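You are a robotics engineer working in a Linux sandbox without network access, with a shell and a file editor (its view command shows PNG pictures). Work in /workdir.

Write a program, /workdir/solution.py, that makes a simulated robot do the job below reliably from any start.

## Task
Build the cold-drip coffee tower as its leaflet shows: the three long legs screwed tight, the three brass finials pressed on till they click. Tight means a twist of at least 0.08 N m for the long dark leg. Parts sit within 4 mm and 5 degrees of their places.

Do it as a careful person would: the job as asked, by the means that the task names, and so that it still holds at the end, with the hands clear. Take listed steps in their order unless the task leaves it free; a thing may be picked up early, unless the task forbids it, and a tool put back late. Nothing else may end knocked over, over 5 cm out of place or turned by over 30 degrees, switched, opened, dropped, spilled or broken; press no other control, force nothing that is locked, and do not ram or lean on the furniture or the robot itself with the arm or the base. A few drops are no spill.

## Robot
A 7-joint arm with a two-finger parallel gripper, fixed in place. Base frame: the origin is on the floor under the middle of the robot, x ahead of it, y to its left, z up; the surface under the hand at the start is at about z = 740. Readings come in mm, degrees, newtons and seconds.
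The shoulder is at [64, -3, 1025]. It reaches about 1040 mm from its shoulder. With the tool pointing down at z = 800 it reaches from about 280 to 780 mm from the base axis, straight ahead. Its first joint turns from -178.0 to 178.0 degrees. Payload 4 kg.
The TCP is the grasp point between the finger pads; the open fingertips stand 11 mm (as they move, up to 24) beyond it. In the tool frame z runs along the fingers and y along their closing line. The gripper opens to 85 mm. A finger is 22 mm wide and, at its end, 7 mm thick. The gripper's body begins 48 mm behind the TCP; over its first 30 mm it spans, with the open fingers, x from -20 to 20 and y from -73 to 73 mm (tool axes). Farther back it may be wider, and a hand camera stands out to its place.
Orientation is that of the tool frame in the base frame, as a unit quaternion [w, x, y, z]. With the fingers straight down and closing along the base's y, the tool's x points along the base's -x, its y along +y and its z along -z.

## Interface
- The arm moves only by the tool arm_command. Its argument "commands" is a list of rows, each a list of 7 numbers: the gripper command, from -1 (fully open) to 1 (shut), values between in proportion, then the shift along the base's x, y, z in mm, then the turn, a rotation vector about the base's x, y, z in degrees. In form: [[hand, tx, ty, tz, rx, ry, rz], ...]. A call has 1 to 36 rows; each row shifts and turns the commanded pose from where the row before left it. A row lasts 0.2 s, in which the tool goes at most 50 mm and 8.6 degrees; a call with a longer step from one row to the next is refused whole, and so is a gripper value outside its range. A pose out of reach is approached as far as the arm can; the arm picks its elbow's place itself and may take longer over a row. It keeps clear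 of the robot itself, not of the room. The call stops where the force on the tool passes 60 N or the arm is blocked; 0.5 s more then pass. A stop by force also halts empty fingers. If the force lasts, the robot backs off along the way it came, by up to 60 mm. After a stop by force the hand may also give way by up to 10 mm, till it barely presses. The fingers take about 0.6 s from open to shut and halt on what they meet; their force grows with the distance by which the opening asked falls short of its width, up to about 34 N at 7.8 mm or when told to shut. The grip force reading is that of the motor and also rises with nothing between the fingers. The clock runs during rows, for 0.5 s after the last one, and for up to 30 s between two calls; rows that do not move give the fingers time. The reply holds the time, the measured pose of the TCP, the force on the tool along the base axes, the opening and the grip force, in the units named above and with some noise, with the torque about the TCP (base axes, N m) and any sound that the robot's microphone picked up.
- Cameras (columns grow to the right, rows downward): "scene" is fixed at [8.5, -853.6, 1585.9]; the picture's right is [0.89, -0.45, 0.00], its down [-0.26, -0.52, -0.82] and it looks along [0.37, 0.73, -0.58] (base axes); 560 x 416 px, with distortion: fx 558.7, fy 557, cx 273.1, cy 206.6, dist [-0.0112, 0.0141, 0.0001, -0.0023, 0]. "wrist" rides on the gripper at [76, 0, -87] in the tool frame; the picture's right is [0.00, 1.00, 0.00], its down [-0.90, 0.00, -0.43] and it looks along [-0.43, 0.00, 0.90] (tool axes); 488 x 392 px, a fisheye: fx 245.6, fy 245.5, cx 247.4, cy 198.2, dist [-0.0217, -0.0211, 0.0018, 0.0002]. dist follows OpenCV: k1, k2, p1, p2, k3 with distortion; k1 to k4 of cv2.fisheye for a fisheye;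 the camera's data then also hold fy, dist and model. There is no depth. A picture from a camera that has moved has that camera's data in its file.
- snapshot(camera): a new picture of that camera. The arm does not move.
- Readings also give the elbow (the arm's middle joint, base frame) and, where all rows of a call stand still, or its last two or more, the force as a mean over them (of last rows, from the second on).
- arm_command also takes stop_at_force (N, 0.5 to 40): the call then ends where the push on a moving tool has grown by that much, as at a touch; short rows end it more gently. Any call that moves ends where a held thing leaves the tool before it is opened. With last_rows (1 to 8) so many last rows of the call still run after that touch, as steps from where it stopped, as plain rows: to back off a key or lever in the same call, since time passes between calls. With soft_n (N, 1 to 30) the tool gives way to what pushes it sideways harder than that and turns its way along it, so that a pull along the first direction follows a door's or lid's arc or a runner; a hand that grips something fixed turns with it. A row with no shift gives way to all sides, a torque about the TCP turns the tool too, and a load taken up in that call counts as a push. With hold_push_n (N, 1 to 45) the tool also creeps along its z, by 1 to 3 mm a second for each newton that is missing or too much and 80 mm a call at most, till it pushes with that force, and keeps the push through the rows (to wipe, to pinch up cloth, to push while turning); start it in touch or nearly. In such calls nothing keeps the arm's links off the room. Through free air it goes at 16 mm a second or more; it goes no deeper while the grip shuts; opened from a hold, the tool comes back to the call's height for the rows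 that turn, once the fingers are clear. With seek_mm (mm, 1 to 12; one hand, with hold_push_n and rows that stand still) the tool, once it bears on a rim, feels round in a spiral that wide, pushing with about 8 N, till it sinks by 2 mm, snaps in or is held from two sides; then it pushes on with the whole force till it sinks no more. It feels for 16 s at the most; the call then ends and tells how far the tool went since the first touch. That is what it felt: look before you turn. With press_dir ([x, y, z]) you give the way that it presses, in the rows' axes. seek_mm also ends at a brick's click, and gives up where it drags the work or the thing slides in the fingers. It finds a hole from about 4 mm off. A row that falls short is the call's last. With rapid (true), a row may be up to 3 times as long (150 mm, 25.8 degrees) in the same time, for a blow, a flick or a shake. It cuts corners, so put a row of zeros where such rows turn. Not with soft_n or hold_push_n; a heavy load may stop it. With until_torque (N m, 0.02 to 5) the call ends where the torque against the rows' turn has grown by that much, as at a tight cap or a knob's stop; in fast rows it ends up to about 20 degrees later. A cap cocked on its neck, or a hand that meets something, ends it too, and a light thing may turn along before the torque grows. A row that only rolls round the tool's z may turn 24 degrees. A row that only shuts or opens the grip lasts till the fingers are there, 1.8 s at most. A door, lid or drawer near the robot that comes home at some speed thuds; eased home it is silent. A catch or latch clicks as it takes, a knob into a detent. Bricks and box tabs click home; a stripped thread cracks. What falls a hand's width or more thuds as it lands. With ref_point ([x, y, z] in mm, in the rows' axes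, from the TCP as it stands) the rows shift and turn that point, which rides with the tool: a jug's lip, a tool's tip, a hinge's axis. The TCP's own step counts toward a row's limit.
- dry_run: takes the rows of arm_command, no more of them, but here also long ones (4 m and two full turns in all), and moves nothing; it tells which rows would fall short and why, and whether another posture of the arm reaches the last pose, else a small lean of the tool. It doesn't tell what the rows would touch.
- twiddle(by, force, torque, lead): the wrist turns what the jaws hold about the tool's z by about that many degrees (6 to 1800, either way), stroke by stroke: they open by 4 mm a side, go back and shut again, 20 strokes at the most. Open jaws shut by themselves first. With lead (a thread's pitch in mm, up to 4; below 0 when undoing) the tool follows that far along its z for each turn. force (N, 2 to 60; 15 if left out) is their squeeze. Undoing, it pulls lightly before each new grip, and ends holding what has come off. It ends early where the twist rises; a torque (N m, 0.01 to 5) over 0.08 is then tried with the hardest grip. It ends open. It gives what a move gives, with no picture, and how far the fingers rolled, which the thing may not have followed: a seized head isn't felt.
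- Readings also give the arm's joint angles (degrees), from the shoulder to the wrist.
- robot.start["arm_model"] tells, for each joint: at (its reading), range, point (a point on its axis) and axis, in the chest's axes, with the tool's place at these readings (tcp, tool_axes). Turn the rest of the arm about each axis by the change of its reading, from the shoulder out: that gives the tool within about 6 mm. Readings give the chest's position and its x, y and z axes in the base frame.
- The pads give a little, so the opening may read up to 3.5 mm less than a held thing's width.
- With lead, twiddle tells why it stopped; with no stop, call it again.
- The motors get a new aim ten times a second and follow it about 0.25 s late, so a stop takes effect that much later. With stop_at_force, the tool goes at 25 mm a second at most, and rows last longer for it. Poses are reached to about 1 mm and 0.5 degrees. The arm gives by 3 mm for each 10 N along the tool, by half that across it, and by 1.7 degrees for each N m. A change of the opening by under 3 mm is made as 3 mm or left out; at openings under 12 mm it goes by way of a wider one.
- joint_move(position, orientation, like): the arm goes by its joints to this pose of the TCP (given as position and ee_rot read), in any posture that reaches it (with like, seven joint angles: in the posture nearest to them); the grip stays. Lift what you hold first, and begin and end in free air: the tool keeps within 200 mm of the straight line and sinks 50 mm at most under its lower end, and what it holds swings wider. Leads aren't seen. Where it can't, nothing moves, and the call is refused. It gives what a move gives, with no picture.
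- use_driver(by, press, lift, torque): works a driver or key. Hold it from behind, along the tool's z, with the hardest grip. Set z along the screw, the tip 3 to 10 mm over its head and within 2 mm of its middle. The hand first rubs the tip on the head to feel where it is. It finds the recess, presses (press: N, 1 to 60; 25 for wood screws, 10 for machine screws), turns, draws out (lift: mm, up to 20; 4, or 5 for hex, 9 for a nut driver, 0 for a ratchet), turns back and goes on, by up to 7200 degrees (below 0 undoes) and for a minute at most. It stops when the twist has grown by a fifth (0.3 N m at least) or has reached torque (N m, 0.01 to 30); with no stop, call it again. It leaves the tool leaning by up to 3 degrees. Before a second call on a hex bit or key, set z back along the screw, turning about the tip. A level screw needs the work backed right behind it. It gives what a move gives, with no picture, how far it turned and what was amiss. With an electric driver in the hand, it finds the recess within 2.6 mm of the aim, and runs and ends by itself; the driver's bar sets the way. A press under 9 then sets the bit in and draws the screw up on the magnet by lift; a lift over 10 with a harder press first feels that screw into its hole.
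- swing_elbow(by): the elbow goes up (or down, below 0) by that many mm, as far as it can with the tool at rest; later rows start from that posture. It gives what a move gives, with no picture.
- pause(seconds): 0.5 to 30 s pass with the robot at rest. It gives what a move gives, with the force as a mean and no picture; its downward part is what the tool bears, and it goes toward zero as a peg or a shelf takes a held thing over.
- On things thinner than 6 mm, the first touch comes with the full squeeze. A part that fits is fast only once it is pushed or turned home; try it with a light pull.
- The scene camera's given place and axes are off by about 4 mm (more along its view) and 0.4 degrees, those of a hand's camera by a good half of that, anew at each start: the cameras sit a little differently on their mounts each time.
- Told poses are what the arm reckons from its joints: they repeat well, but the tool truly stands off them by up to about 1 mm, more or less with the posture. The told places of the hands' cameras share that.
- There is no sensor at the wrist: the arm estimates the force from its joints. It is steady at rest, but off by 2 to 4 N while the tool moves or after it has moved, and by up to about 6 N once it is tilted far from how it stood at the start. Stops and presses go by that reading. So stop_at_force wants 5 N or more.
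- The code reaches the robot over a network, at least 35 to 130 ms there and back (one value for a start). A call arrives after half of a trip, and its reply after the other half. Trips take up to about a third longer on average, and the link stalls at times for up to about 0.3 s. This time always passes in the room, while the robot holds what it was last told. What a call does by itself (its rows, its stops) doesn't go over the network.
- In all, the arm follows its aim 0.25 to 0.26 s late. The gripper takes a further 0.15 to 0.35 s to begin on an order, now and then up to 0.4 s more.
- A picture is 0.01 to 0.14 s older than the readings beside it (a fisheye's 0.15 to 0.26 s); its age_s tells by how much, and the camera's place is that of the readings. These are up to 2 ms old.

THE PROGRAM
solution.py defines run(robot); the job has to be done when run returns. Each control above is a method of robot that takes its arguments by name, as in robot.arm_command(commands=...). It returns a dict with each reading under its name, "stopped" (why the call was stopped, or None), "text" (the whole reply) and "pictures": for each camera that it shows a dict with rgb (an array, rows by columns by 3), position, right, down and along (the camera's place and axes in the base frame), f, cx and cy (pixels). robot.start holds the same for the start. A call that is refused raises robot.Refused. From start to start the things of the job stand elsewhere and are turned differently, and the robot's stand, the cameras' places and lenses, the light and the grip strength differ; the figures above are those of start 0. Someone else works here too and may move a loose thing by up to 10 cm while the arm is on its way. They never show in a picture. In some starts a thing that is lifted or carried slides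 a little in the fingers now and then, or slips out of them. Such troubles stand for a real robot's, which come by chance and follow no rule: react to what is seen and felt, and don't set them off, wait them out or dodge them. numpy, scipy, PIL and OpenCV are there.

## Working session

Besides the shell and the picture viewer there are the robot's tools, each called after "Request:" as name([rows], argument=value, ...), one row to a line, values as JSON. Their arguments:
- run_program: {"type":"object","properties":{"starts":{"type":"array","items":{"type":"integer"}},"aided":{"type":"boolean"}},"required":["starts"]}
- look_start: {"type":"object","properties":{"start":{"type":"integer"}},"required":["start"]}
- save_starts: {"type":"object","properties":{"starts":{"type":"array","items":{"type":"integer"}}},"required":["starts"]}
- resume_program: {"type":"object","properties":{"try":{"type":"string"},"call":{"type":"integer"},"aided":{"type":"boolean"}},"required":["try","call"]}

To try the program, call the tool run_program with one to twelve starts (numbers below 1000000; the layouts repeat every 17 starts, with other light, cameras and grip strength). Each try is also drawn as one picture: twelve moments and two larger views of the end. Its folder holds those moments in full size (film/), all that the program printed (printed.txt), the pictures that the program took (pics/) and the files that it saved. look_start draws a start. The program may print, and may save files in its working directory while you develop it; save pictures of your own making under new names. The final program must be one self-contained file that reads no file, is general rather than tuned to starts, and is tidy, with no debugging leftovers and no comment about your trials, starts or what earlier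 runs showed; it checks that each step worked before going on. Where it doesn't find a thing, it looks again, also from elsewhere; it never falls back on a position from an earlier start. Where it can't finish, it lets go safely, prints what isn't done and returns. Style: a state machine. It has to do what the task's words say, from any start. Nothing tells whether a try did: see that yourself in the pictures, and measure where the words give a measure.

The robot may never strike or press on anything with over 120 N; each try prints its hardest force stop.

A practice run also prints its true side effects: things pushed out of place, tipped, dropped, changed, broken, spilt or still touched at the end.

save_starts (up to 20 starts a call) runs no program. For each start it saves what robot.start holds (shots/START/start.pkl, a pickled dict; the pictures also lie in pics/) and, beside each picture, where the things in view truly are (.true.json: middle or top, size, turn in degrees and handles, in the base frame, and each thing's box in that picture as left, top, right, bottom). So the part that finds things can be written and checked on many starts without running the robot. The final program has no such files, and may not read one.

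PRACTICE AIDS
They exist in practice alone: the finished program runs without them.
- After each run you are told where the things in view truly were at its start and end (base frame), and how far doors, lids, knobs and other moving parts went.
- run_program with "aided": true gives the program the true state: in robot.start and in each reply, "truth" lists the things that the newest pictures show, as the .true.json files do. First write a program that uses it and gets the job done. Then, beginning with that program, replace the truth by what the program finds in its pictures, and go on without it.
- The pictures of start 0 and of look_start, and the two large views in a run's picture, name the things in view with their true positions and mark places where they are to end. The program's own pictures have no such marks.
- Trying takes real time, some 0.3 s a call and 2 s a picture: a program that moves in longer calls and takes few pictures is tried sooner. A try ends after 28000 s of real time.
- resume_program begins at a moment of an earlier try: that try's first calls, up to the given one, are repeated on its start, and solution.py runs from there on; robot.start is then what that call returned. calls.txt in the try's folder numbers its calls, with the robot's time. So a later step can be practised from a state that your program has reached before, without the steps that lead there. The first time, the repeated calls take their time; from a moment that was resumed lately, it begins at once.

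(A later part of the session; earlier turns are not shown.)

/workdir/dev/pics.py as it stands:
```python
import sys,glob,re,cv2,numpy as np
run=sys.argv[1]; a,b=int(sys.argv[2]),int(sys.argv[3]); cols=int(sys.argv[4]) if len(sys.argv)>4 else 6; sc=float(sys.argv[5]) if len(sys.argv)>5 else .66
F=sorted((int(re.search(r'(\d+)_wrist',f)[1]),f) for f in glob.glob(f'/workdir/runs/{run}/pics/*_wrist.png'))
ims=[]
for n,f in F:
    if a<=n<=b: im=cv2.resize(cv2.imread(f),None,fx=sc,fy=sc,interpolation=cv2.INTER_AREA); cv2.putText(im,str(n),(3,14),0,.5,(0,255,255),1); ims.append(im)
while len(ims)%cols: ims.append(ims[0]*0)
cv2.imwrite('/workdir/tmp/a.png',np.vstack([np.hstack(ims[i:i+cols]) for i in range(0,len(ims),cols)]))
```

```bash
cd /workdir; python dev/pics.py 037_start42 660 900 7 0.55; cp tmp/a.png tmp/b.png; cat src/f_plan.py
```

```text
# ---------------------------------------------------------------- choosing a grip

ALL_ROUND = tuple(range(0, 360, 15))
LEANS = (0, 8, -8, 15, -15, 22, -22, 30, -30, 38, -38, 45, -45, 53, -53, 60)
HEADROOM, SLIDE, ASKEW = 35.0, 18.0, 13.0
TOPPLING = 72.0  # a lid let go at this tilt falls right side up


@dataclass
class Grip:
    """A way to hold a thing at some tilt: its point between the pads, and how far under that the fingertips go."""
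    middle: tuple
    depth: float
    width: float
    play: float = 18.0
    yaws: tuple = ALL_ROUND
    cost: float = 0.0
    tilt: float = 0.0
    aside: float = 0.0
    roll: float = 0.0

    def tool(self, yaw, lean):
        """The tool's pose in the thing's frame, with the pads' lowest corner at that depth and their width centred."""
        axes, a, side = pointing_down(yaw, lean), np.radians(abs(lean)) + 1e-9, 1 if lean >= 0 else -1
        behind = self.depth * np.tan(a)
        ahead = min(self.depth / np.tan(a), 22 / np.cos(a) - behind)
        corner = -self.depth * UP + heading(yaw) * (self.aside - side * (ahead - behind) / 2)
        level = tipped(-self.tilt).moved(self.middle) @ Pose((0, 0, 0), turn([self.roll, 0, 0]))
        return level @ Pose(corner - axes @ (-11 * side, 0, fingertips(self.width)), axes)


def along(heights, depth, width, play=18.0, cost=0.0):
    """Grips at these heights on a part's axis, the favourite first."""
    return [Grip((0, 0, z), depth, width, play, cost=cost + 0.7 * k) for k, z in enumerate(heights)]


GRIPS = {
    LEG: along([98], 19, 18, 20), POST: along([68], 19, 18, 20), BEAKER: along([64], 12, 57.5), TANK: along([69], 12, 60),
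    CYLINDER: along([45], 15, 46), RED_LID: along([12], 4.5, 57.5), BLUE_LID: along([12], 4.5, 60),
    FILTER: along([63], 6, 13, 20), VALVE: along([98], 7, 18, 20),
    FINIAL: along([9], 6.4, 19, 16) + [Grip((0, 0, 9), 5.8, 19, 12, cost=9, aside=aside) for aside in (-6, 0, 6)],
    PLATE: [Grip((0, y, 4), depth, 52, 14, (yaw,), cost) for y in (-48.2, 48.2) for yaw in (0, 180)
            for depth, cost in ((8, 0.0), (3, 4.0))] + [Grip((-35.6, 0, 5), 4.3, 28, 12, (yaw,), 3.0) for yaw in (90, 270)],
}
LYING_GRIPS = {
    LEG: along([80, 55, 100, 25], 7.5, 18, 14), POST: along([55, 70, 35, 18], 7.5, 18, 14), BEAKER: along([48, 30], 12, 57.5),
    TANK: along([52, 34], 12, 60), CYLINDER: along([46], 10, 46), FINIAL: along([12], 7.5, 18.5, 14),
    FILTER: along([63], 5, 13, 14) + along([36, 22], 8, 3, 20, cost=9),
    VALVE: along([96], 7.5, 18, 14) + along([70, 50], 4.5, 5, 18, cost=9) + along([32, 18], 7, 5, 18, cost=9),
}
INVERTED_GRIPS = {
    LEG: along([17], 19, 18, 20), POST: along([17], 19, 18, 20),
    BEAKER: along([20], 12, 57.5), TANK: along([26], 12, 60), CYLINDER: along([9], 8, 46), FINIAL: along([7], 7, 18.5, 14),
    RED_LID: along([10.5], 3.5, 57.5), BLUE_LID: along([10.5], 3.5, 60), VALVE: [Grip((0, 0, 65), 6, 5, aside=-8)],
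}


def grips_for(part):
    tilt = part.pose.tilt
    if part.upright:
        return GRIPS[part.kind]
    table, yaws = (LYING_GRIPS, (0,)) if tilt < 135 else (INVERTED_GRIPS, ALL_ROUND)
    sides = (0, 180, 90, 270) if part.kind is FINIAL and tilt < 135 else (0, 180)
    grips = [replace(grip, tilt=tilt, yaws=np.add(yaws, side)) for grip in table.get(part.kind, ()) for side in sides]
    shallow = [replace(grip, depth=grip.depth - 2.3, cost=grip.cost + 3)
               for grip in grips if grip.width > 10 and part.pose(grip.middle)[2] > TABLE + 15]
    rolled = [replace(grip, roll=roll, depth=grip.depth - 4.5, play=grip.play - 4, cost=grip.cost + 6)
              for grip in grips for roll in (12, -12) if tilt < 135 and grip.width > 15]
    return grips + shallow + rolled


@dataclass
class Plan:
    """The grip, the tool's pose in the part's frame, and the part's pose in the frame of the place that it goes to."""
    grip: Grip
    tool: Pose
    rest: Pose
    way_out: np.ndarray = None


def barred(scene, tool):
    """A cost for a way down on which the fingers have met something before."""
    return 100.0 * any(np.linalg.norm(tool.p - other.p) < 30 and np.linalg.norm(turn_vector(tool.R @ other.R.T)) < 25
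                       for other in scene.barred)


def clutter(scene, part, grip, tool):
    """A cost for a way down where the table beside a plate was not seen to be bare."""
    if part.kind is not PLATE:
        return 0.0
    outward = unit(part.pose.R @ np.multiply(grip.middle, (1, 1, 0)))
    spot = tool((0, 0, fingertips(grip.width))) + outward * (grip.width / 2 + grip.play / 2 + 6)
    near = np.linalg.norm(scene.table.xy - spot[:2], axis=-1) < 8
    return 6.0 * (scene.table.layer("table", TABLE + 4)[0][near].sum() < 0.25 * near.sum())


def hover(part, grip):
    """The way from the grip up to where the fingers are over the part."""
    return (part.skin[:, 2].max() - part.pose(grip.middle)[2] + grip.depth + 15) * UP


def laden(part, hold, opening):
    """Points on the hand and on the part in it, also where the part would be after sliding in the fingers."""
    skin = skin_of(part.kind.solids)
    return np.vstack([skin_of(hand_solids(opening)), hold(skin), hold(skin - SLIDE * UP)])


def pick_costs(part, grip, lean, things):
    tools = [grip.tool(yaw, lean) for yaw in grip.yaws]
    points = tools[0].inverse()(skin_of(part.kind.solids, 4.0))
    if not part.upright and any(solid.hides(points).any() for solid in hand_solids(grip.width + 3)):
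        return np.full(len(tools), 100.0)
    return pose_costs([part.pose @ tool for tool in tools], skin_of(hand_solids(grip.width + grip.play)), things,
                      hover(part, grip)[2] + 5)


def can_be_gripped(part, things, leans=LEANS, limit=100):
    return any(pick_costs(part, grip, lean, things).min() < limit for lean in leans for grip in grips_for(part))


def boxed_in(scene, part):
    """Whether the tower, as it will stand when the part's turn comes, keeps the hand off the part."""
    before = STEPS[:max(k for k, step in enumerate(STEPS) if step.kind is part.kind)]
    tower = [scene.base] + [Thing(step.kind, scene.base.pose @ Pose(step.place)) for step in before]
    return not can_be_gripped(part, tower + scene.others, LEANS[:9], 9)


def way_out(scene, part, plan):
    """The level shift that takes a part out from under the tower's plates, before it can be lifted; None if there is none."""
    skin, things = part.skin, scene.things(but=[part])
    roofs = [thing for thing in scene.built if thing.kind is PLATE and thing.pose.p[2] > skin[:, 2].min() + 40]
    if scene.in_seat(part) or all(roof.beside(skin).min() > 2 for roof in roofs):
        return np.zeros(3)
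    ways, hand = list(heading(np.array(ALL_ROUND))), skin_of(hand_solids(plan.grip.width))
    for length in range(10, 180, 10):
        poses = [part.pose.moved(length * way + 8 * UP) for way in ways]
        costs = pose_costs([pose @ plan.tool for pose in poses], hand, things) if ways else []
        ways = [way for way, pose, cost in zip(ways, poses, costs)
                if cost < 100 and overlap(Thing(part.kind, pose), things) <= overlap(part, things)]
        for way in ways:
            if all(roof.beside(skin + length * way).min() > 14 for roof in roofs):
                return length * way
    return None


def make_plan(scene, part, place, rests, entry=0.0):
    """The best way to take a part to a place, in one of the poses `rests`; None if there is none."""
    everything = scene.things(but=[part])
    things = [thing for thing in everything if not (entry and thing is scene.host and thing.kind in (BEAKER, TANK))]
    nearby = [thing for thing in things if np.linalg.norm((thing.middle - part.middle)[:2]) < 180]
    options = []
    for lean, grip in product(LEANS, grips_for(part)):
        if options and min(option[0] for option in options) < abs(lean) / 8 + grip.cost:
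            continue
        tools = [grip.tool(yaw, lean) for yaw in grip.yaws]
        ends = [rest @ tools[0] for rest in rests]
        slant = max(abs(lean), 180 - ends[0].tilt)
        if slant > 63:
            continue
        picks = pick_costs(part, grip, lean, things if np.linalg.norm(part.pose.p - place.p) < 10 else everything)
        if picks.min() >= 100:
            continue
        places = pose_costs([place @ end for end in ends], skin_of(hand_solids(grip.width + 10)), things,
                            HEADROOM + max(entry, part.kind.height - grip.middle[2]))
        for tool, pick in zip(tools, picks):
            cost = pick + places.min() + grip.cost + slant / 8
            cost += clutter(scene, part, grip, part.pose @ tool) + barred(scene, part.pose @ tool)
            if cost < 100:
                cost += 3 * blocked(part.middle[None], (part.pose @ tool)(CAMERA) + hover(part, grip), nearby)[0]
                options.append((cost, Plan(grip, tool, ends[places.argmin()] @ tool.inverse())))
    for _, plan in sorted(options, key=lambda option: option[0])[:12]:
        above = (place @ plan.rest @ plan.tool).moved((entry + HEADROOM) * UP)
        plan.way_out, body = way_out(scene, part, plan), laden(part, plan.tool.inverse(), plan.grip.width)
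        if plan.way_out is not None and route(part.pose.moved(plan.way_out) @ plan.tool, above, body, everything, CARRYING):
            return plan
    return None


def plan_to_seat(scene, part):
    """A part that is picked up lying is held askew, and so let go a little over its seat."""
    rests = [standing(0, 0, 0, spin) for spin in ((0,) if part.kind.turns else ALL_ROUND)]
    return make_plan(scene, part, scene.seat().moved(0 if part.upright else ASKEW * UP), rests, scene.step.entry)


def can_be_stood_up(part, things):
    """Whether the hand can come at a lying part from its top end, with the camera uppermost."""
    return pick_costs(part, replace(grips_for(part)[0], yaws=(180,)), 45, things).min() < 4


def plan_to_table(scene, part):
    """A free spot and a plan that put the part down upright, or else so that it can be turned up next."""
    kind, things = part.kind, scene.things(but=[part])
    if not can_be_gripped(part, things):
        return None, None
    lying = TILTS[kind][0] if kind in LYING_GRIPS else TOPPLING
    tilts = [0] if part.upright else [0, lying] if part.pose.tilt < 135 else [lying, 180]
    for tilt, spot in product([tilt for tilt in tilts if tilt or kind is not VALVE], scene.free_spots(part)):
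        rests = [kind.resting(tilt, yaw) for yaw in ALL_ROUND]
        if tilt in TILTS[kind]:
            rests = [rest for rest in rests
                     if scene.has_room(part, spot @ rest) and can_be_stood_up(Thing(kind, spot @ rest), things)]
        elif boxed_in(scene, Thing(kind, spot)):
            continue
        plan = make_plan(scene, part, spot.moved((8 if 0 < tilt < 180 else 4) * UP), rests) if rests else None
        if plan:
            return spot, plan
    return None, None


def push_starts(scene, part, way):
    """Poses from which the shut fingers can push the part that way, the best first."""
    skin, hand = part.skin, skin_of(hand_solids(0))
    in_line = skin[np.abs((skin - part.middle) @ heading(way + 90)) < 11]
    behind = part.middle + (((in_line - part.middle) @ heading(way)).min() - 17) * heading(way)
    heights = np.arange(in_line[:, 2].min() + 2, in_line[:, 2].max() - 4, 7)[:4]
    starts, costs = [], []
    for (level, z), yaw, lean in product(enumerate(heights), range(0, 360, 30), (0, 15, 30, 45, 60)):
        tool = Pose((*behind[:2], 0), pointing_down(yaw, lean)) @ Pose((0, 0, -fingertips(0)))
        starts.append(tool.moved((z - tool(hand)[:, 2].min()) * UP))
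        costs.append(level + lean / 8 + barred(scene, starts[-1]))
    costs = costs + pose_costs(starts, hand, scene.things(), 40) if starts else []
    return [starts[k] for k in np.argsort(costs)[:16] if costs[k] < 60]


def is_freed(scene, part, there):
    """Whether the part could be taken up after a push to `there`."""
    after = copy(scene)
    after.loose = [there if thing is part else thing for thing in scene.loose]
    return plan_to_table(after, there)[1] is not None


def plan_push(scene, part):
    """Where the shut fingers start, and the stroke that pushes the part to where it can be gripped, or else lies freest."""
    things, hand = scene.things(but=[part]), skin_of(hand_solids(0))
    starts = {way: push_starts(scene, part, way) for way in ALL_ROUND}
    best, most_room, trials = None, scene.room(part.skin, but=[part]).mean() + 6, 0
    for length, way in product(range(10, 170, 10), ALL_ROUND):
        if not starts[way]:
            continue
        there, shift = Thing(part.kind, part.pose.moved(length * heading(way))), (length + 8) * heading(way)
        costs = pose_costs([start.moved(shift) for start in starts[way]], hand, things)
        free = (overlap(Thing(part.kind, there.pose.moved(UP)), things) <= overlap(part, things) + 0.01
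                and scene.on_table(there.skin[:, :2] + 25 * heading(way)[:2]).all())
        starts[way] = [start for start, cost in zip(starts[way], costs) if free and cost < 60]
        if starts[way] and length >= 30 and trials < 8 and can_be_gripped(there, things, (0, 22, -22, 45, -45), 6):
            trials += 1
            if is_freed(scene, part, there):
                return starts[way][0], shift
        room = scene.room(there.skin, but=[part]).mean()
        if starts[way] and room > most_room:
            best, most_room = (starts[way][0], shift), room
    return best
```

View /workdir/tmp/b.png

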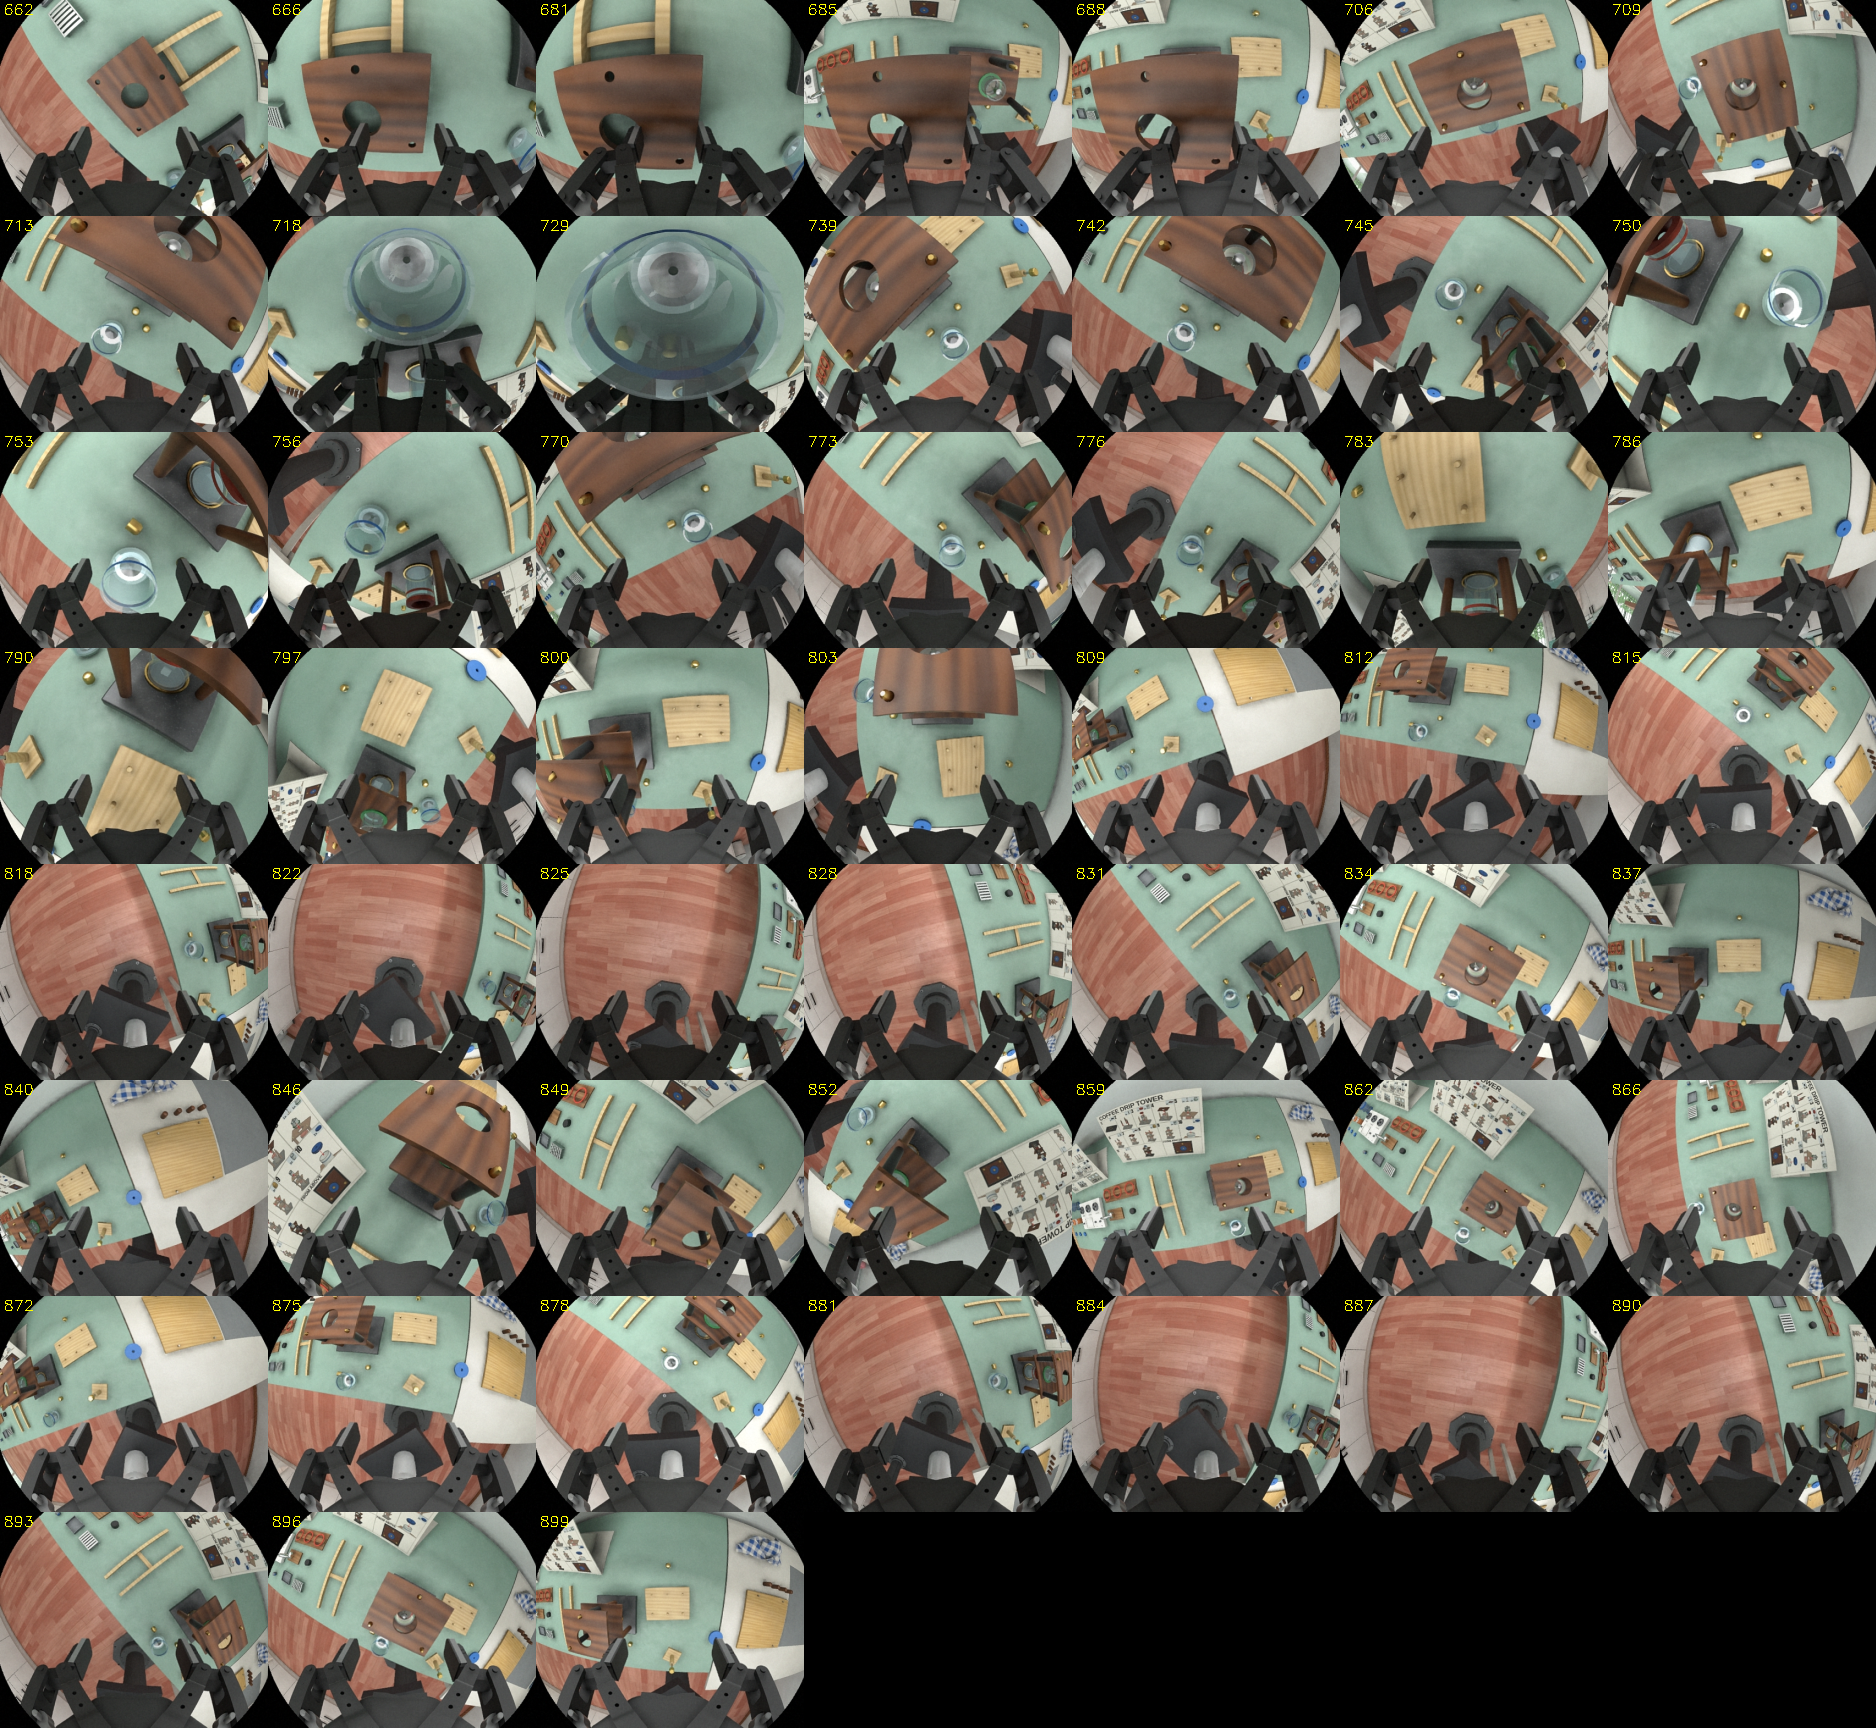

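```bash
cd /workdir; python dev/pics.py 037_start42 900 1090 7 0.55; cp tmp/a.png tmp/b.png; python dev/pics.py 037_start42 1090 1290 7 0.55; cp tmp/a.png tmp/c.png
```

```text
(no output)
```

View /workdir/tmp/b.png

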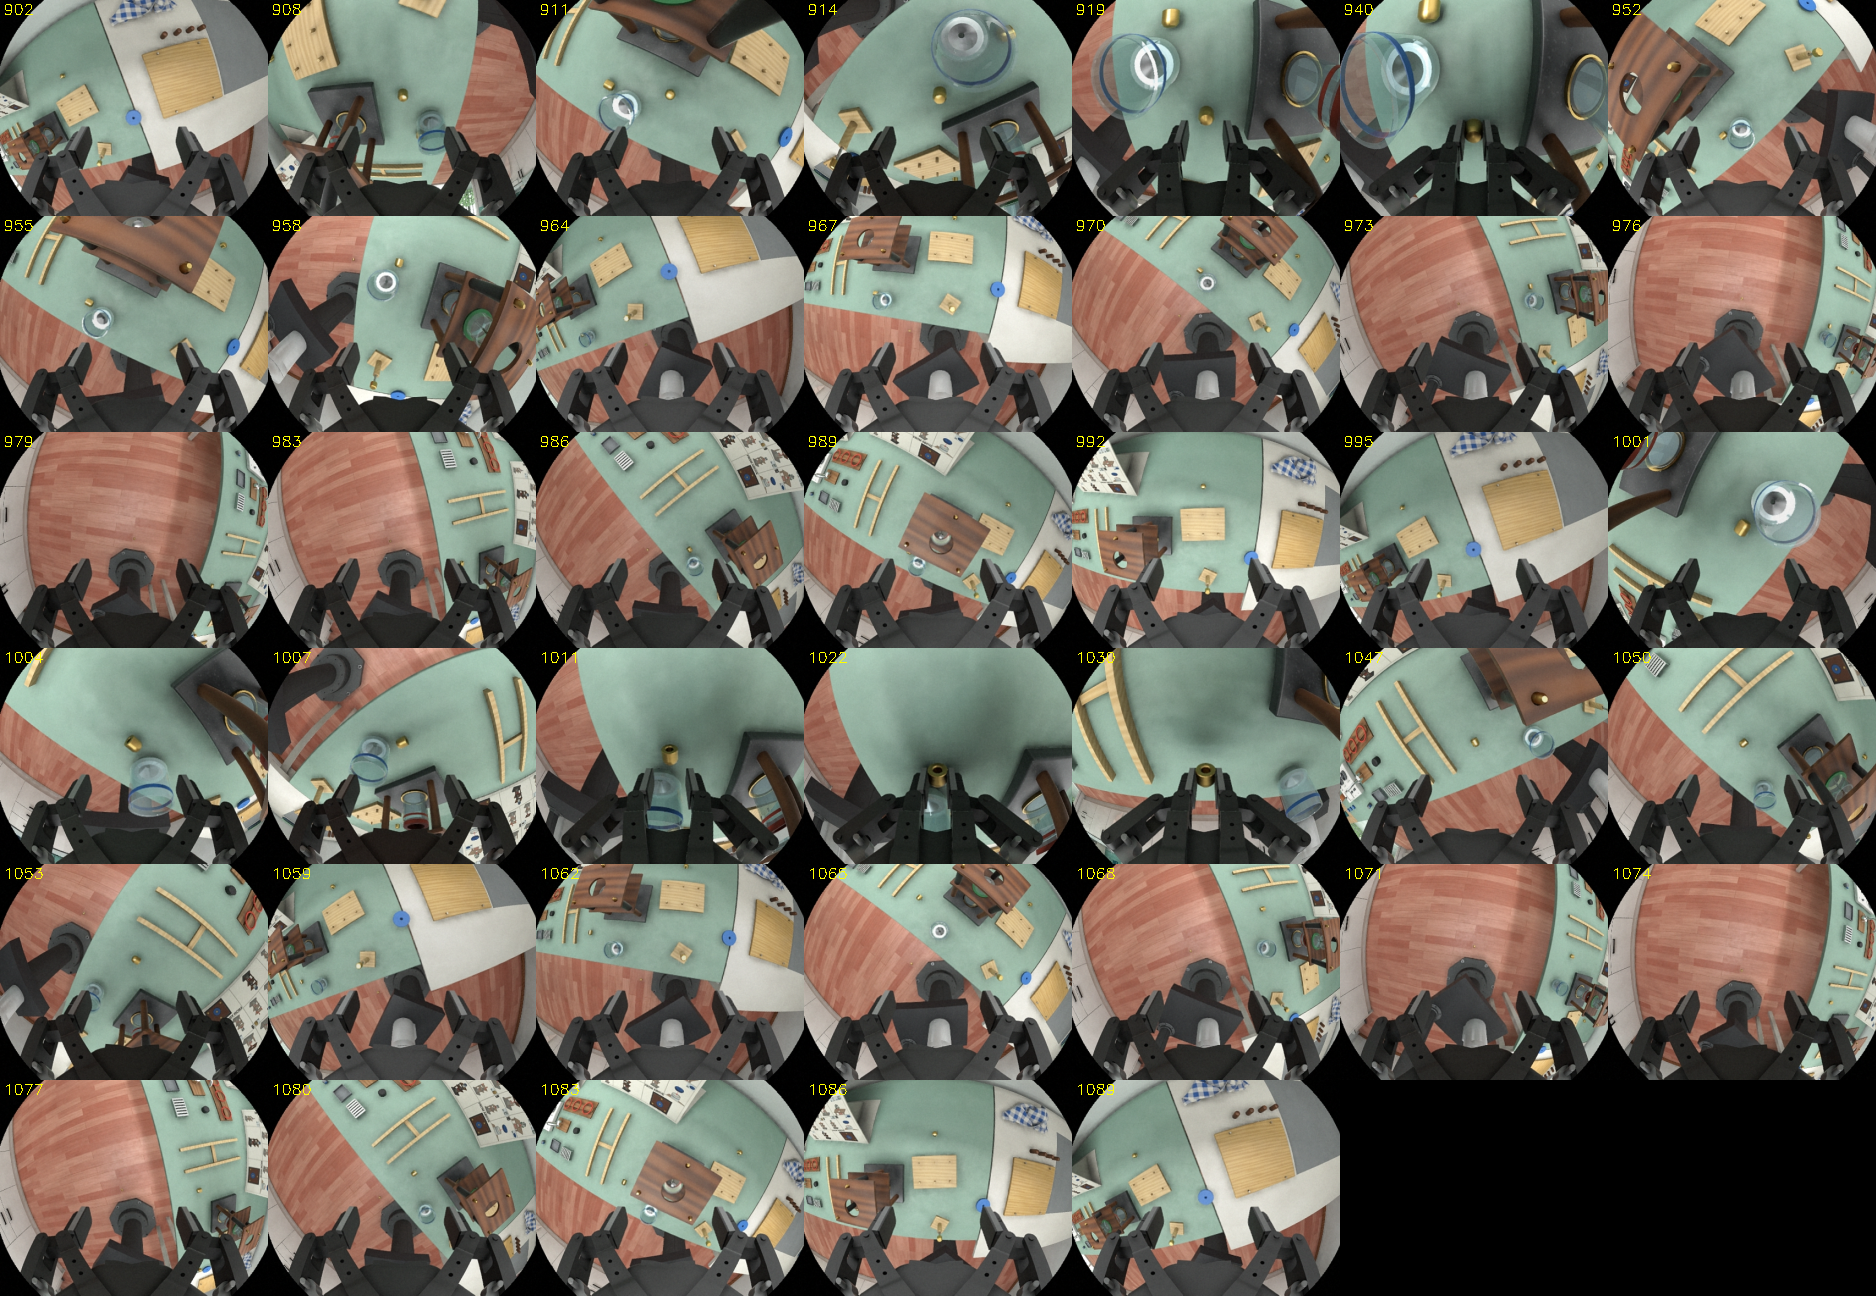

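View /workdir/tmp/c.png

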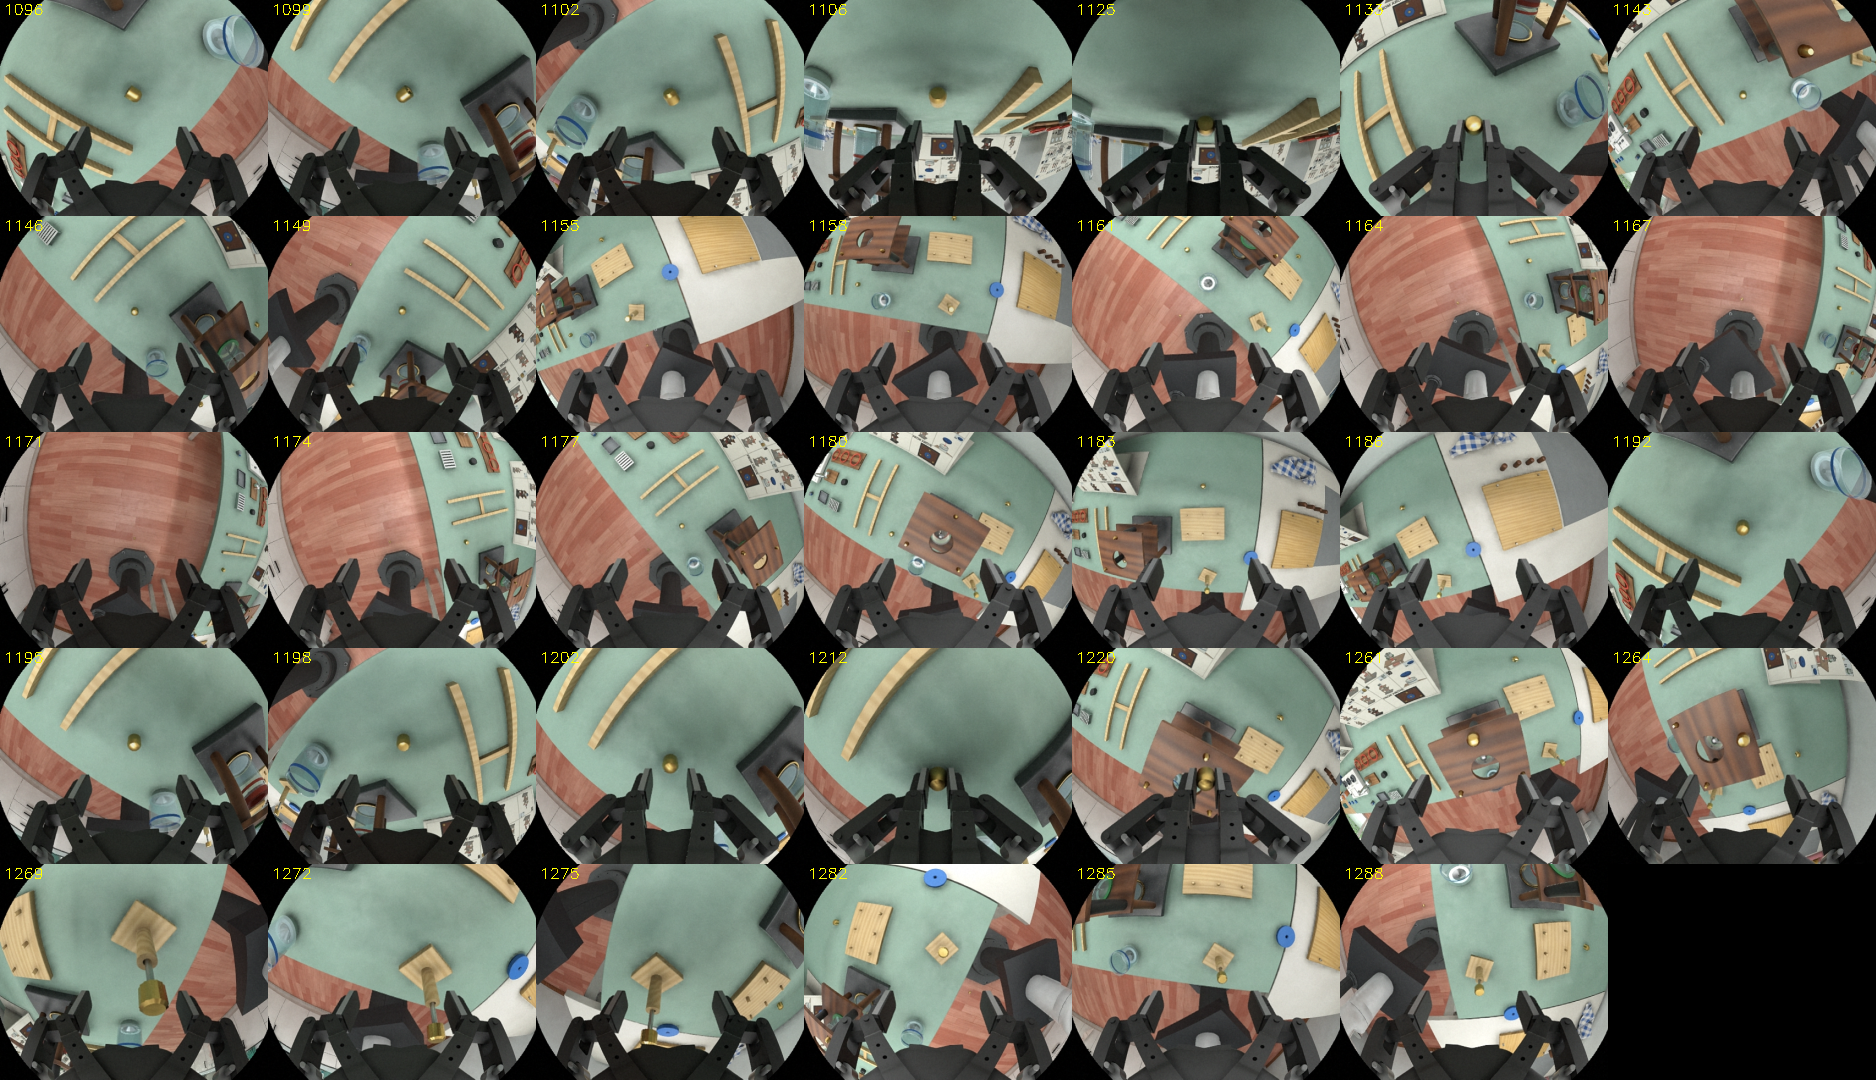

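```bash
cd /workdir; cat src/d_arm.py
```

```text
# ---------------------------------------------------------------- moving

SHOULDER = np.array([60.0, 0.0, 1025.0])
UPPER_ARM, FOREARM, WRIST_TO_TCP = 420.8, 314.3, 309.5
CAMERA = np.array([76.0, 0.0, -87.0])
WIDE_OPEN = 85.0
CARRYING, EMPTY_HANDED = 27.0, 135.0


def posture(position, axes):
    """The seven joint angles, with the elbow up, for tool positions and axes (which broadcast)."""
    wrist = position - WRIST_TO_TCP * axes[..., 2] - SHOULDER
    distance, azimuth = np.linalg.norm(wrist, axis=-1), bearing(wrist)
    elbow = np.arccos(np.clip((distance ** 2 - UPPER_ARM ** 2 - FOREARM ** 2) / (2 * UPPER_ARM * FOREARM), -1, 1))
    shoulder = np.arccos(wrist[..., 2] / distance) - np.arctan2(FOREARM * np.sin(elbow), UPPER_ARM + FOREARM * np.cos(elbow))
    forearm = heading(azimuth) * np.sin(shoulder + elbow)[..., None] + UP * np.cos(shoulder + elbow)[..., None]
    side = heading(azimuth + 90)
    x, z, under = axes[..., 0], axes[..., 2], np.cross(side, forearm)
    twist = np.arctan2(-(z * side).sum(-1), (z * under).sum(-1))
    bend = np.arccos(np.clip((z * forearm).sum(-1), -1, 1))
    hinge = side * np.cos(twist)[..., None] + under * np.sin(twist)[..., None]
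    roll = np.arctan2((x * hinge).sum(-1), (x * np.cross(z, hinge)).sum(-1))
    return np.stack([azimuth, *np.degrees([shoulder, 0 * elbow, elbow, twist, bend, roll])], -1)


def slack(position, axes):
    """By how many degrees the tightest joint stays inside its working range; below 0 is out of reach."""
    _, _, _, elbow, twist, bend, roll = np.moveaxis(posture(position, axes), -1, 0)
    return np.min([elbow - 22, 142 - elbow, 112 - bend, bend - 12, 120 - np.abs(twist), 168 - np.abs(roll)], axis=0)


def forearm_skin(positions, axes):
    """Points on the underside of the forearm, for each tool pose."""
    azimuth, shoulder = posture(positions, axes).T[:2]
    pitch = np.radians(shoulder)[:, None]
    elbow = SHOULDER + UPPER_ARM * (heading(azimuth) * np.sin(pitch) + UP * np.cos(pitch))
    wrist = positions - WRIST_TO_TCP * axes[:, :, 2]
    side = heading(azimuth + 90)
    under = unit(np.cross(side, wrist - elbow))
    return np.stack([wrist + share * (elbow - wrist) + 58 * (side * x + under * y)
                     for share in np.linspace(0, 0.8, 12) for x, y, _ in heading(np.arange(0, 181, 30))], 1)


def gaps(points, things):
    """For each solid of the things: how far points (..., N, 3) lie beside it and above it."""
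    middle = points.mean(-2)[..., :2]
    for thing in things:
        for pose, solid in thing.obstacles():
            if solid.beside(pose.inverse()(np.insert(middle, 2, pose.p[2], axis=-1))).min() < 190:
                local = pose.inverse()(points)
                yield solid.beside(local), local[..., 2] - solid.high


def crowding(points, things):
    """A cost for how near the points come to things; 100 or more where they would touch."""
    cost = np.zeros(points.shape[:-2])
    for beside, above in gaps(points, things):
        gap = np.maximum(beside, above).min(-1)
        cost += 6 * np.maximum(1 - gap / 18, 0) ** 2 + 100 * (gap < 2.4)
    return cost


def pose_costs(poses, body, things, rise=0.0):
    """How unfit each tool pose is, for reach (also when raised by `rise`) and for room; 100 or more is impossible."""
    places, axes = np.array([pose.p for pose in poses]), np.array([pose.R for pose in poses])
    room = np.minimum(slack(places, axes), slack(places + rise * UP, axes))
    cost = 100.0 * (room < 1) + 3 * np.maximum(1 - room / 22, 0) ** 2 + (posture(places, axes)[:, 6] / 100) ** 2
    usable = cost < 100
    if usable.any():
        places, axes = places[usable], axes[usable]
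        points = places[:, None] + body @ axes.transpose(0, 2, 1)
        cost[usable] += (crowding(points, things) + crowding(forearm_skin(places, axes), things)
                         + 100 * (points[..., 2].min(1) < TABLE + 0.5))
    return cost


def split_axes(pose):
    """A tool pose as distance and azimuth from the shoulder, roll, and the swing of the fingers off the vertical."""
    azimuth = bearing(pose.p - SHOULDER)
    axes = turn(-UP * azimuth) @ pose.R
    swing = unit(np.cross(-UP, axes[:, 2])) * np.degrees(np.arccos(np.clip(-axes[2, 2], -1, 1)))
    return np.r_[np.linalg.norm((pose.p - SHOULDER)[:2]), azimuth, bearing((turn(-swing) @ axes)[:, 0]), swing]


def route(start, goal, body, things, floor):
    """Poses that take `body` (points in the tool's frame) over the things to `goal`, `floor` or more over the table.

    None if there are none.
    """
    if slack(goal.p, goal.R) < -10:
        return None
    first, last = split_axes(start), split_axes(goal)
    count = int(max(np.linalg.norm(goal.p - start.p) / 14, np.linalg.norm((last - first)[2:]) / 5, 3)) + 1
    index = np.arange(count)
    for inward in (0, 70, 140, 210):
        course = first + np.outer(index / index[-1], last - first)
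        course[:, 0] -= inward * np.sin(np.pi * index / index[-1]).clip(0) ** 0.6
        places = SHOULDER * (1, 1, 0) + heading(course[:, 1]) * course[:, :1]
        axes = np.array([turn(UP * c[1]) @ turn(c[3:]) @ pointing_down(c[2]) for c in course])
        points = places[:, None] + body @ axes.transpose(0, 2, 1)
        lowest = points[..., 2].min(1)
        needed = TABLE + 15 - lowest
        for beside, above in gaps(points, things):
            needed = np.maximum(needed, np.where(beside < 12, 14 - above, 0).max(1))
        wished = np.maximum(needed, TABLE + floor - lowest)
        wished = (wished - 20 * np.maximum(np.abs(index[:, None] - index) - 2, 0)).max(1)
        wished = np.max([wished, start.p[2] - 20 * index, goal.p[2] - 20 * index[::-1]], 0)
        levels = wished[:, None] - np.arange(0, 300, 5)
        possible = (slack(places[:, None] + levels[..., None] * UP, axes[:, None]) > 0) & (levels >= needed[:, None])
        if possible[1:].any(1).all():
            heights = np.where(possible.any(1), levels[index, possible.argmax(1)], start.p[2])
            return [Pose(place + z * UP, R) for place, z, R in zip(places, heights, axes)] + [goal]
    return None


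class Arm:
    """The robot's controls, with the latest reading and what it has heard."""

    def __init__(self, robot):
        self.robot, self.reading = robot, robot.start
        self.asked = WIDE_OPEN
        self.heard, self.knocks = "", 0

    @property
    def pose(self):
        w, x, y, z = self.reading["ee_rot"]
        return Pose(self.reading["position"], Rotation.from_quat([x, y, z, w]).as_matrix())

    @property
    def opening(self):
        return self.reading["opening"]

    @property
    def force(self):
        return np.array(self.reading["wrist_force"])

    def note(self, reading):
        self.reading = reading
        self.heard += str(reading.get("heard") or "")

    def send(self, steps, **options):
        """Runs steps of shift and turn with the grip as it is; tells why they were stopped, if they were."""
        hand = float(np.clip(1 - 2 * self.asked / WIDE_OPEN, -1, 1))
        rows = [[hand, *map(float, step)] for step in steps]
        for first in range(0, len(rows), 36):
            self.note(self.robot.arm_command(commands=rows[first:first + 36], **options))
            if self.reading["stopped"]:
                break
        return self.reading["stopped"]

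    def rest(self, rows=2, **options):
        return self.send(np.zeros((rows, 6)), **options)

    def grip(self, opening):
        self.asked = min(opening, WIDE_OPEN)
        self.rest(1)

    def steps_to(self, poses, pace):
        """Steps through the poses, with a halt at each sharp corner."""
        steps, here, direction = [], self.pose, np.zeros(3)
        for pose in poses:
            step = np.r_[pose.p - here.p, turn_vector(pose.R @ here.R.T)]
            if steps and unit(step[:3]) @ direction < 0.7:
                steps.append(np.zeros(6))
            count = int(max(np.linalg.norm(step[:3]) / pace, np.linalg.norm(step[3:]) / 8)) + 1
            steps += [step / count] * count
            here, direction = pose, unit(step[:3])
        return steps

    def follow(self, poses, pace=30.0):
        """Moves through free air."""
        if self.send(self.steps_to(poses, pace) + [np.zeros(6)]):
            self.knocks += "force" in self.reading["stopped"]
            raise Trouble(f"the arm was stopped on its way: {self.reading['stopped']}")
        if np.linalg.norm(self.pose.p - poses[-1].p) > 12:
            raise Trouble("the arm fell short of its aim")

    def rise(self, height, pace=15.0):
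        """Goes straight up, by that much or as far as the arm reaches."""
        here, heights = self.pose, np.linspace(0, height, 12)
        within = slack(here.p + np.outer(heights, UP), here.R) > -3
        self.follow([here.moved(heights[within].max(initial=0) * UP)], pace)

    def settle(self, target, point=(0, 0, 0)):
        """Corrects till that point of the tool's frame is where it would be with the tool at `target`."""
        for _ in range(8):
            error, twist = target(point) - self.pose(point), turn_vector(target.R @ self.pose.R.T)
            askew = np.linalg.norm(twist) > 0.6
            if np.linalg.norm(error * (1, 1, 0.4)) < 0.35 and not askew:
                return
            step = np.r_[target.p - self.pose.p, twist] if askew else np.r_[error, 0, 0, 0]
            count = int(max(np.linalg.norm(step[:3]) / 15, np.linalg.norm(step[3:]) / 5)) + 1
            self.send([step * (1.0 if count > 1 else 0.7) / count] * count + [np.zeros(6)])

    def feel(self, shift, force=7.0, pace=1.0):
        """Moves by `shift` or till something is touched; tells whether it was."""
        count = int(np.linalg.norm(shift) / pace) + 1
        return bool(self.send([np.r_[np.asarray(shift) / count, 0, 0, 0]] * count, stop_at_force=force))

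    def press(self, force):
        self.rest(8, hold_push_n=force, press_dir=[0, 0, -1])

    def ease_off(self):
        """Takes back what the arm still presses down with."""
        self.send([(0, 0, 0.3 * max(self.force[2] - 2, 0), 0, 0, 0)])

    def twiddle(self, angle, torque):
        """Turns what stands between the fingers down its thread; tells how far, and whether the twist rose."""
        self.note(self.robot.twiddle(by=angle, force=20, torque=torque, lead=1.0))
        self.asked = self.opening
        return self.reading["fingers rolled"], "twist" in str(self.reading["stopped"])

    def raise_elbow(self):
        if abs(self.reading["joint angles"][2]) > 20:
            self.note(self.robot.swing_elbow(by=300))

    def unfold(self, pose):
        """Goes by the joints to the pose, in the posture that the rest of the job uses."""
        x, y, z, w = Rotation.from_matrix(pose.R).as_quat().tolist()
        self.note(self.robot.joint_move(position=pose.p.tolist(), orientation=[w, x, y, z],
                                        like=posture(pose.p, pose.R).tolist()))
```

```bash
cd /workdir; cat dev/fin.py; cat dev/lid_tail.py; cat dev/build.sh; cat runs/037_start42/pics/940_wrist.json; cat runs/037_start42/pics/952_wrist.json; grep -n "def on_table" -A14 src/e_scene.py; grep -n "def note_bare_table" -A18 src/e_scene.py
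```

```text
"""scene of a final run, from its pictures"""
from lab import *
from t60 import from_pic
def pics(run): return sorted(int(re.search(r'(\d+)_wrist',f)[1]) for f in glob.glob(f'/workdir/runs/{run}/pics/*_wrist.png'))
def scene_of(run,built):
    N=[n for n in pics(run) if n>0]
    V=[from_pic(run,f'{n:03d}',opening=85) for n in N[:17]]
    s=Scene(); s.base=Thing(BASE,Chart(V[:11],(520,0),680,4.0).find(BASE)[0][1]); s.find_others(V[:11]); s.find_missing(V[:11])
    r=match(V[11:],[s.base],s.things(but=[s.base]),s.base.pose,(10,10,0,0,0,5),(14,9,5,3,2,2),(3,3,3,.5,.5,.5))
    s.base.pose=r.change@s.base.pose
    for v in V: v.mount(r.mount)
    s.loose=[]; s.find_others(V); s.find_missing(V); s.note_rest(); s.note_bare_table(); s.note_start(V)
    for st in STEPS[:built]:
        s.loose.remove([t for t in s.loose if t.kind is st.kind][0]); s.built.append(Thing(st.kind,s.base.pose@Pose(st.place)))
    return s,r.mount


# ---- go on from a moment of a final run, after a part has fallen
import json, glob, re
RUN,BUILT,NEAR='034_start27',16,(540,-70,800.)
def from_pic(n):
    d=json.load(open(f'/workdir/runs/{RUN}/pics/{n:03d}_wrist.json')); d['rgb']=np.ascontiguousarray(cv2.imread(f'/workdir/runs/{RUN}/pics/{n:03d}_wrist.png')[...,::-1])
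    v=View(d,np.array([140,170,155.])); C=np.array([[0,1,0],[-.902,0,-.431],[-.431,0,.902]]).T
    U,_,W=np.linalg.svd(v.told.R@C.T); R=U@W; v.hide(Pose(v.told.p-R@CAMERA,R),hand_solids(85)); return v
def run(robot):
    job=Job(Rec(robot)); JOB.append(job); s=job.scene; job.arm.asked=job.arm.opening
    N=sorted(int(re.search(r'(\d+)_wrist',f)[1]) for f in glob.glob(f'/workdir/runs/{RUN}/pics/*_wrist.png'))
    V=[from_pic(n) for n in N if n>0][:17]
    s.base=Thing(BASE,Chart(V[:11],(520,0),680,4.0).find(BASE)[0][1]); s.find_others(V[:11]); s.find_missing(V[:11])
    r=match(V[11:],[s.base],s.things(but=[s.base]),s.base.pose,(10,10,0,0,0,5),(14,9,5,3,2,2),(3,3,3,.5,.5,.5))
    s.base.pose=r.change@s.base.pose; job.mount_error=r.mount
    for v in V: v.mount(r.mount)
    s.loose=[]; s.find_others(V); s.find_missing(V); s.note_rest(); s.note_bare_table(); s.note_start(V)
    for st in STEPS[:BUILT]:
        s.loose.remove([t for t in s.loose if t.kind is st.kind][0]); s.built.append(Thing(st.kind,s.base.pose@Pose(st.place)))
    job.part=[t for t in s.loose if t.kind is s.step.kind][0]; job.part.pose=standing(*NEAR[:2],740); s.lose(job.part); job.troubles=1
    state=job.search
    while state:
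        try: state=state()
        except (Trouble,job.robot.Refused) as t:
            print('trouble',t); job.troubles+=1; state=job.recover if job.troubles<=6 else None
#!/bin/bash
cd /workdir; cat src/[a-z]_*.py > dev/sol.py
if [ "$1" == final ]; then cp dev/sol.py solution.py; else cat dev/sol.py dev/${1:-hook}.py > solution.py 2>/dev/null; fi
{"position": [514.0, -67.6, 854.3], "right": [0.7068, -0.7074, 0.0034], "down": [-0.6396, -0.6371, 0.43], "along": [-0.302, -0.3062, -0.9028], "f": 245.6, "cx": 247.4, "cy": 198.2, "fy": 245.5, "dist": [-0.0217, -0.0211, 0.0018, 0.0002], "model": "fisheye", "age_s": 0.221}{"position": [458.4, -166.2, 1077.9], "right": [-0.9994, 0.037, 0.0038], "down": [0.0369, 0.9721, 0.2318], "along": [0.005, 0.2317, -0.9728], "f": 245.6, "cx": 247.4, "cy": 198.2, "fy": 245.5, "dist": [-0.0217, -0.0211, 0.0018, 0.0002], "model": "fisheye", "age_s": 0.221}242:    def on_table(self, xy):
243-        """Which places lie within the table's outline."""
244-        bare = cv2.erode(np.uint8(self.table.layer("table", TABLE)[0] > 0.7), np.ones((7, 7)))
245-        return Delaunay(self.table.xy[bare > 0][::7]).find_simplex(xy) >= 0
246-
247-    def find_fallen(self, views, kind):
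248-        """Searches the views for a part that has got away, among what was not there at the start."""
249-        boards = self.boards()
250-        known = [thing for thing in self.built + self.loose if thing not in boards] + [b for b in boards if b.kind is REST]
251-        areas = [(self.base.pose.p, 560, (TABLE, TABLE + 20))]
252-        areas += [(board.pose.p, 120, (top,)) for board, top in boards.items() if top > TABLE + 40]
253-        guesses = []
254-        for centre, reach, levels in areas:
255-            masked = [view.without(thing for thing in known if thing.skin[:, 2].max() > levels[0]) for view in views]
256-            chart, earlier = (Chart(some, centre, reach, 3.0) for some in (masked, self.first_views))
268:    def note_bare_table(self):
269-        """Notes where the table is bare, or will be once the small parts are taken off it."""
270-        covered = [thing.beside(self.table.xy) < 14 for thing in self.loose if thing.kind is not PLATE]
271-        self.bare = np.max([self.table.layer("table", TABLE)[0], *covered], axis=0)
272-
273-    def has_room(self, part, pose):
274-        """Whether the part would lie on bare table in that pose, clear of all other things."""
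275-        there = Thing(part.kind, pose)
276-        return self.room(there.skin, but=[part]).min() > 15 and self.bare[there.beside(self.table.xy) < 20].mean() > 0.9
277-
278-    def free_spots(self, part):
279-        """Bare places on the table that are well within reach, the best first."""
280-        xy, reach = self.table.xy, part.kind.reach
281-        room, distance = self.room(xy, but=[part]) - reach, np.linalg.norm(xy - SHOULDER[:2], axis=-1)
282-        bare, wider = (cv2.blur(self.bare, (size, size)) for size in (int(reach / 2 + 15), 55))
283-        cost = (np.linalg.norm(xy - part.middle[:2], axis=-1) / 10 + np.maximum(80 - room, 0) + 60 * (1 - wider)
284-                + np.abs(distance - distance.clip(350 if part.upright else 540, 600)) + 1000 * ((bare < 0.9) | (room < 20)))
285-        for _ in range(10):
286-            if cost.min() < 1000:
```

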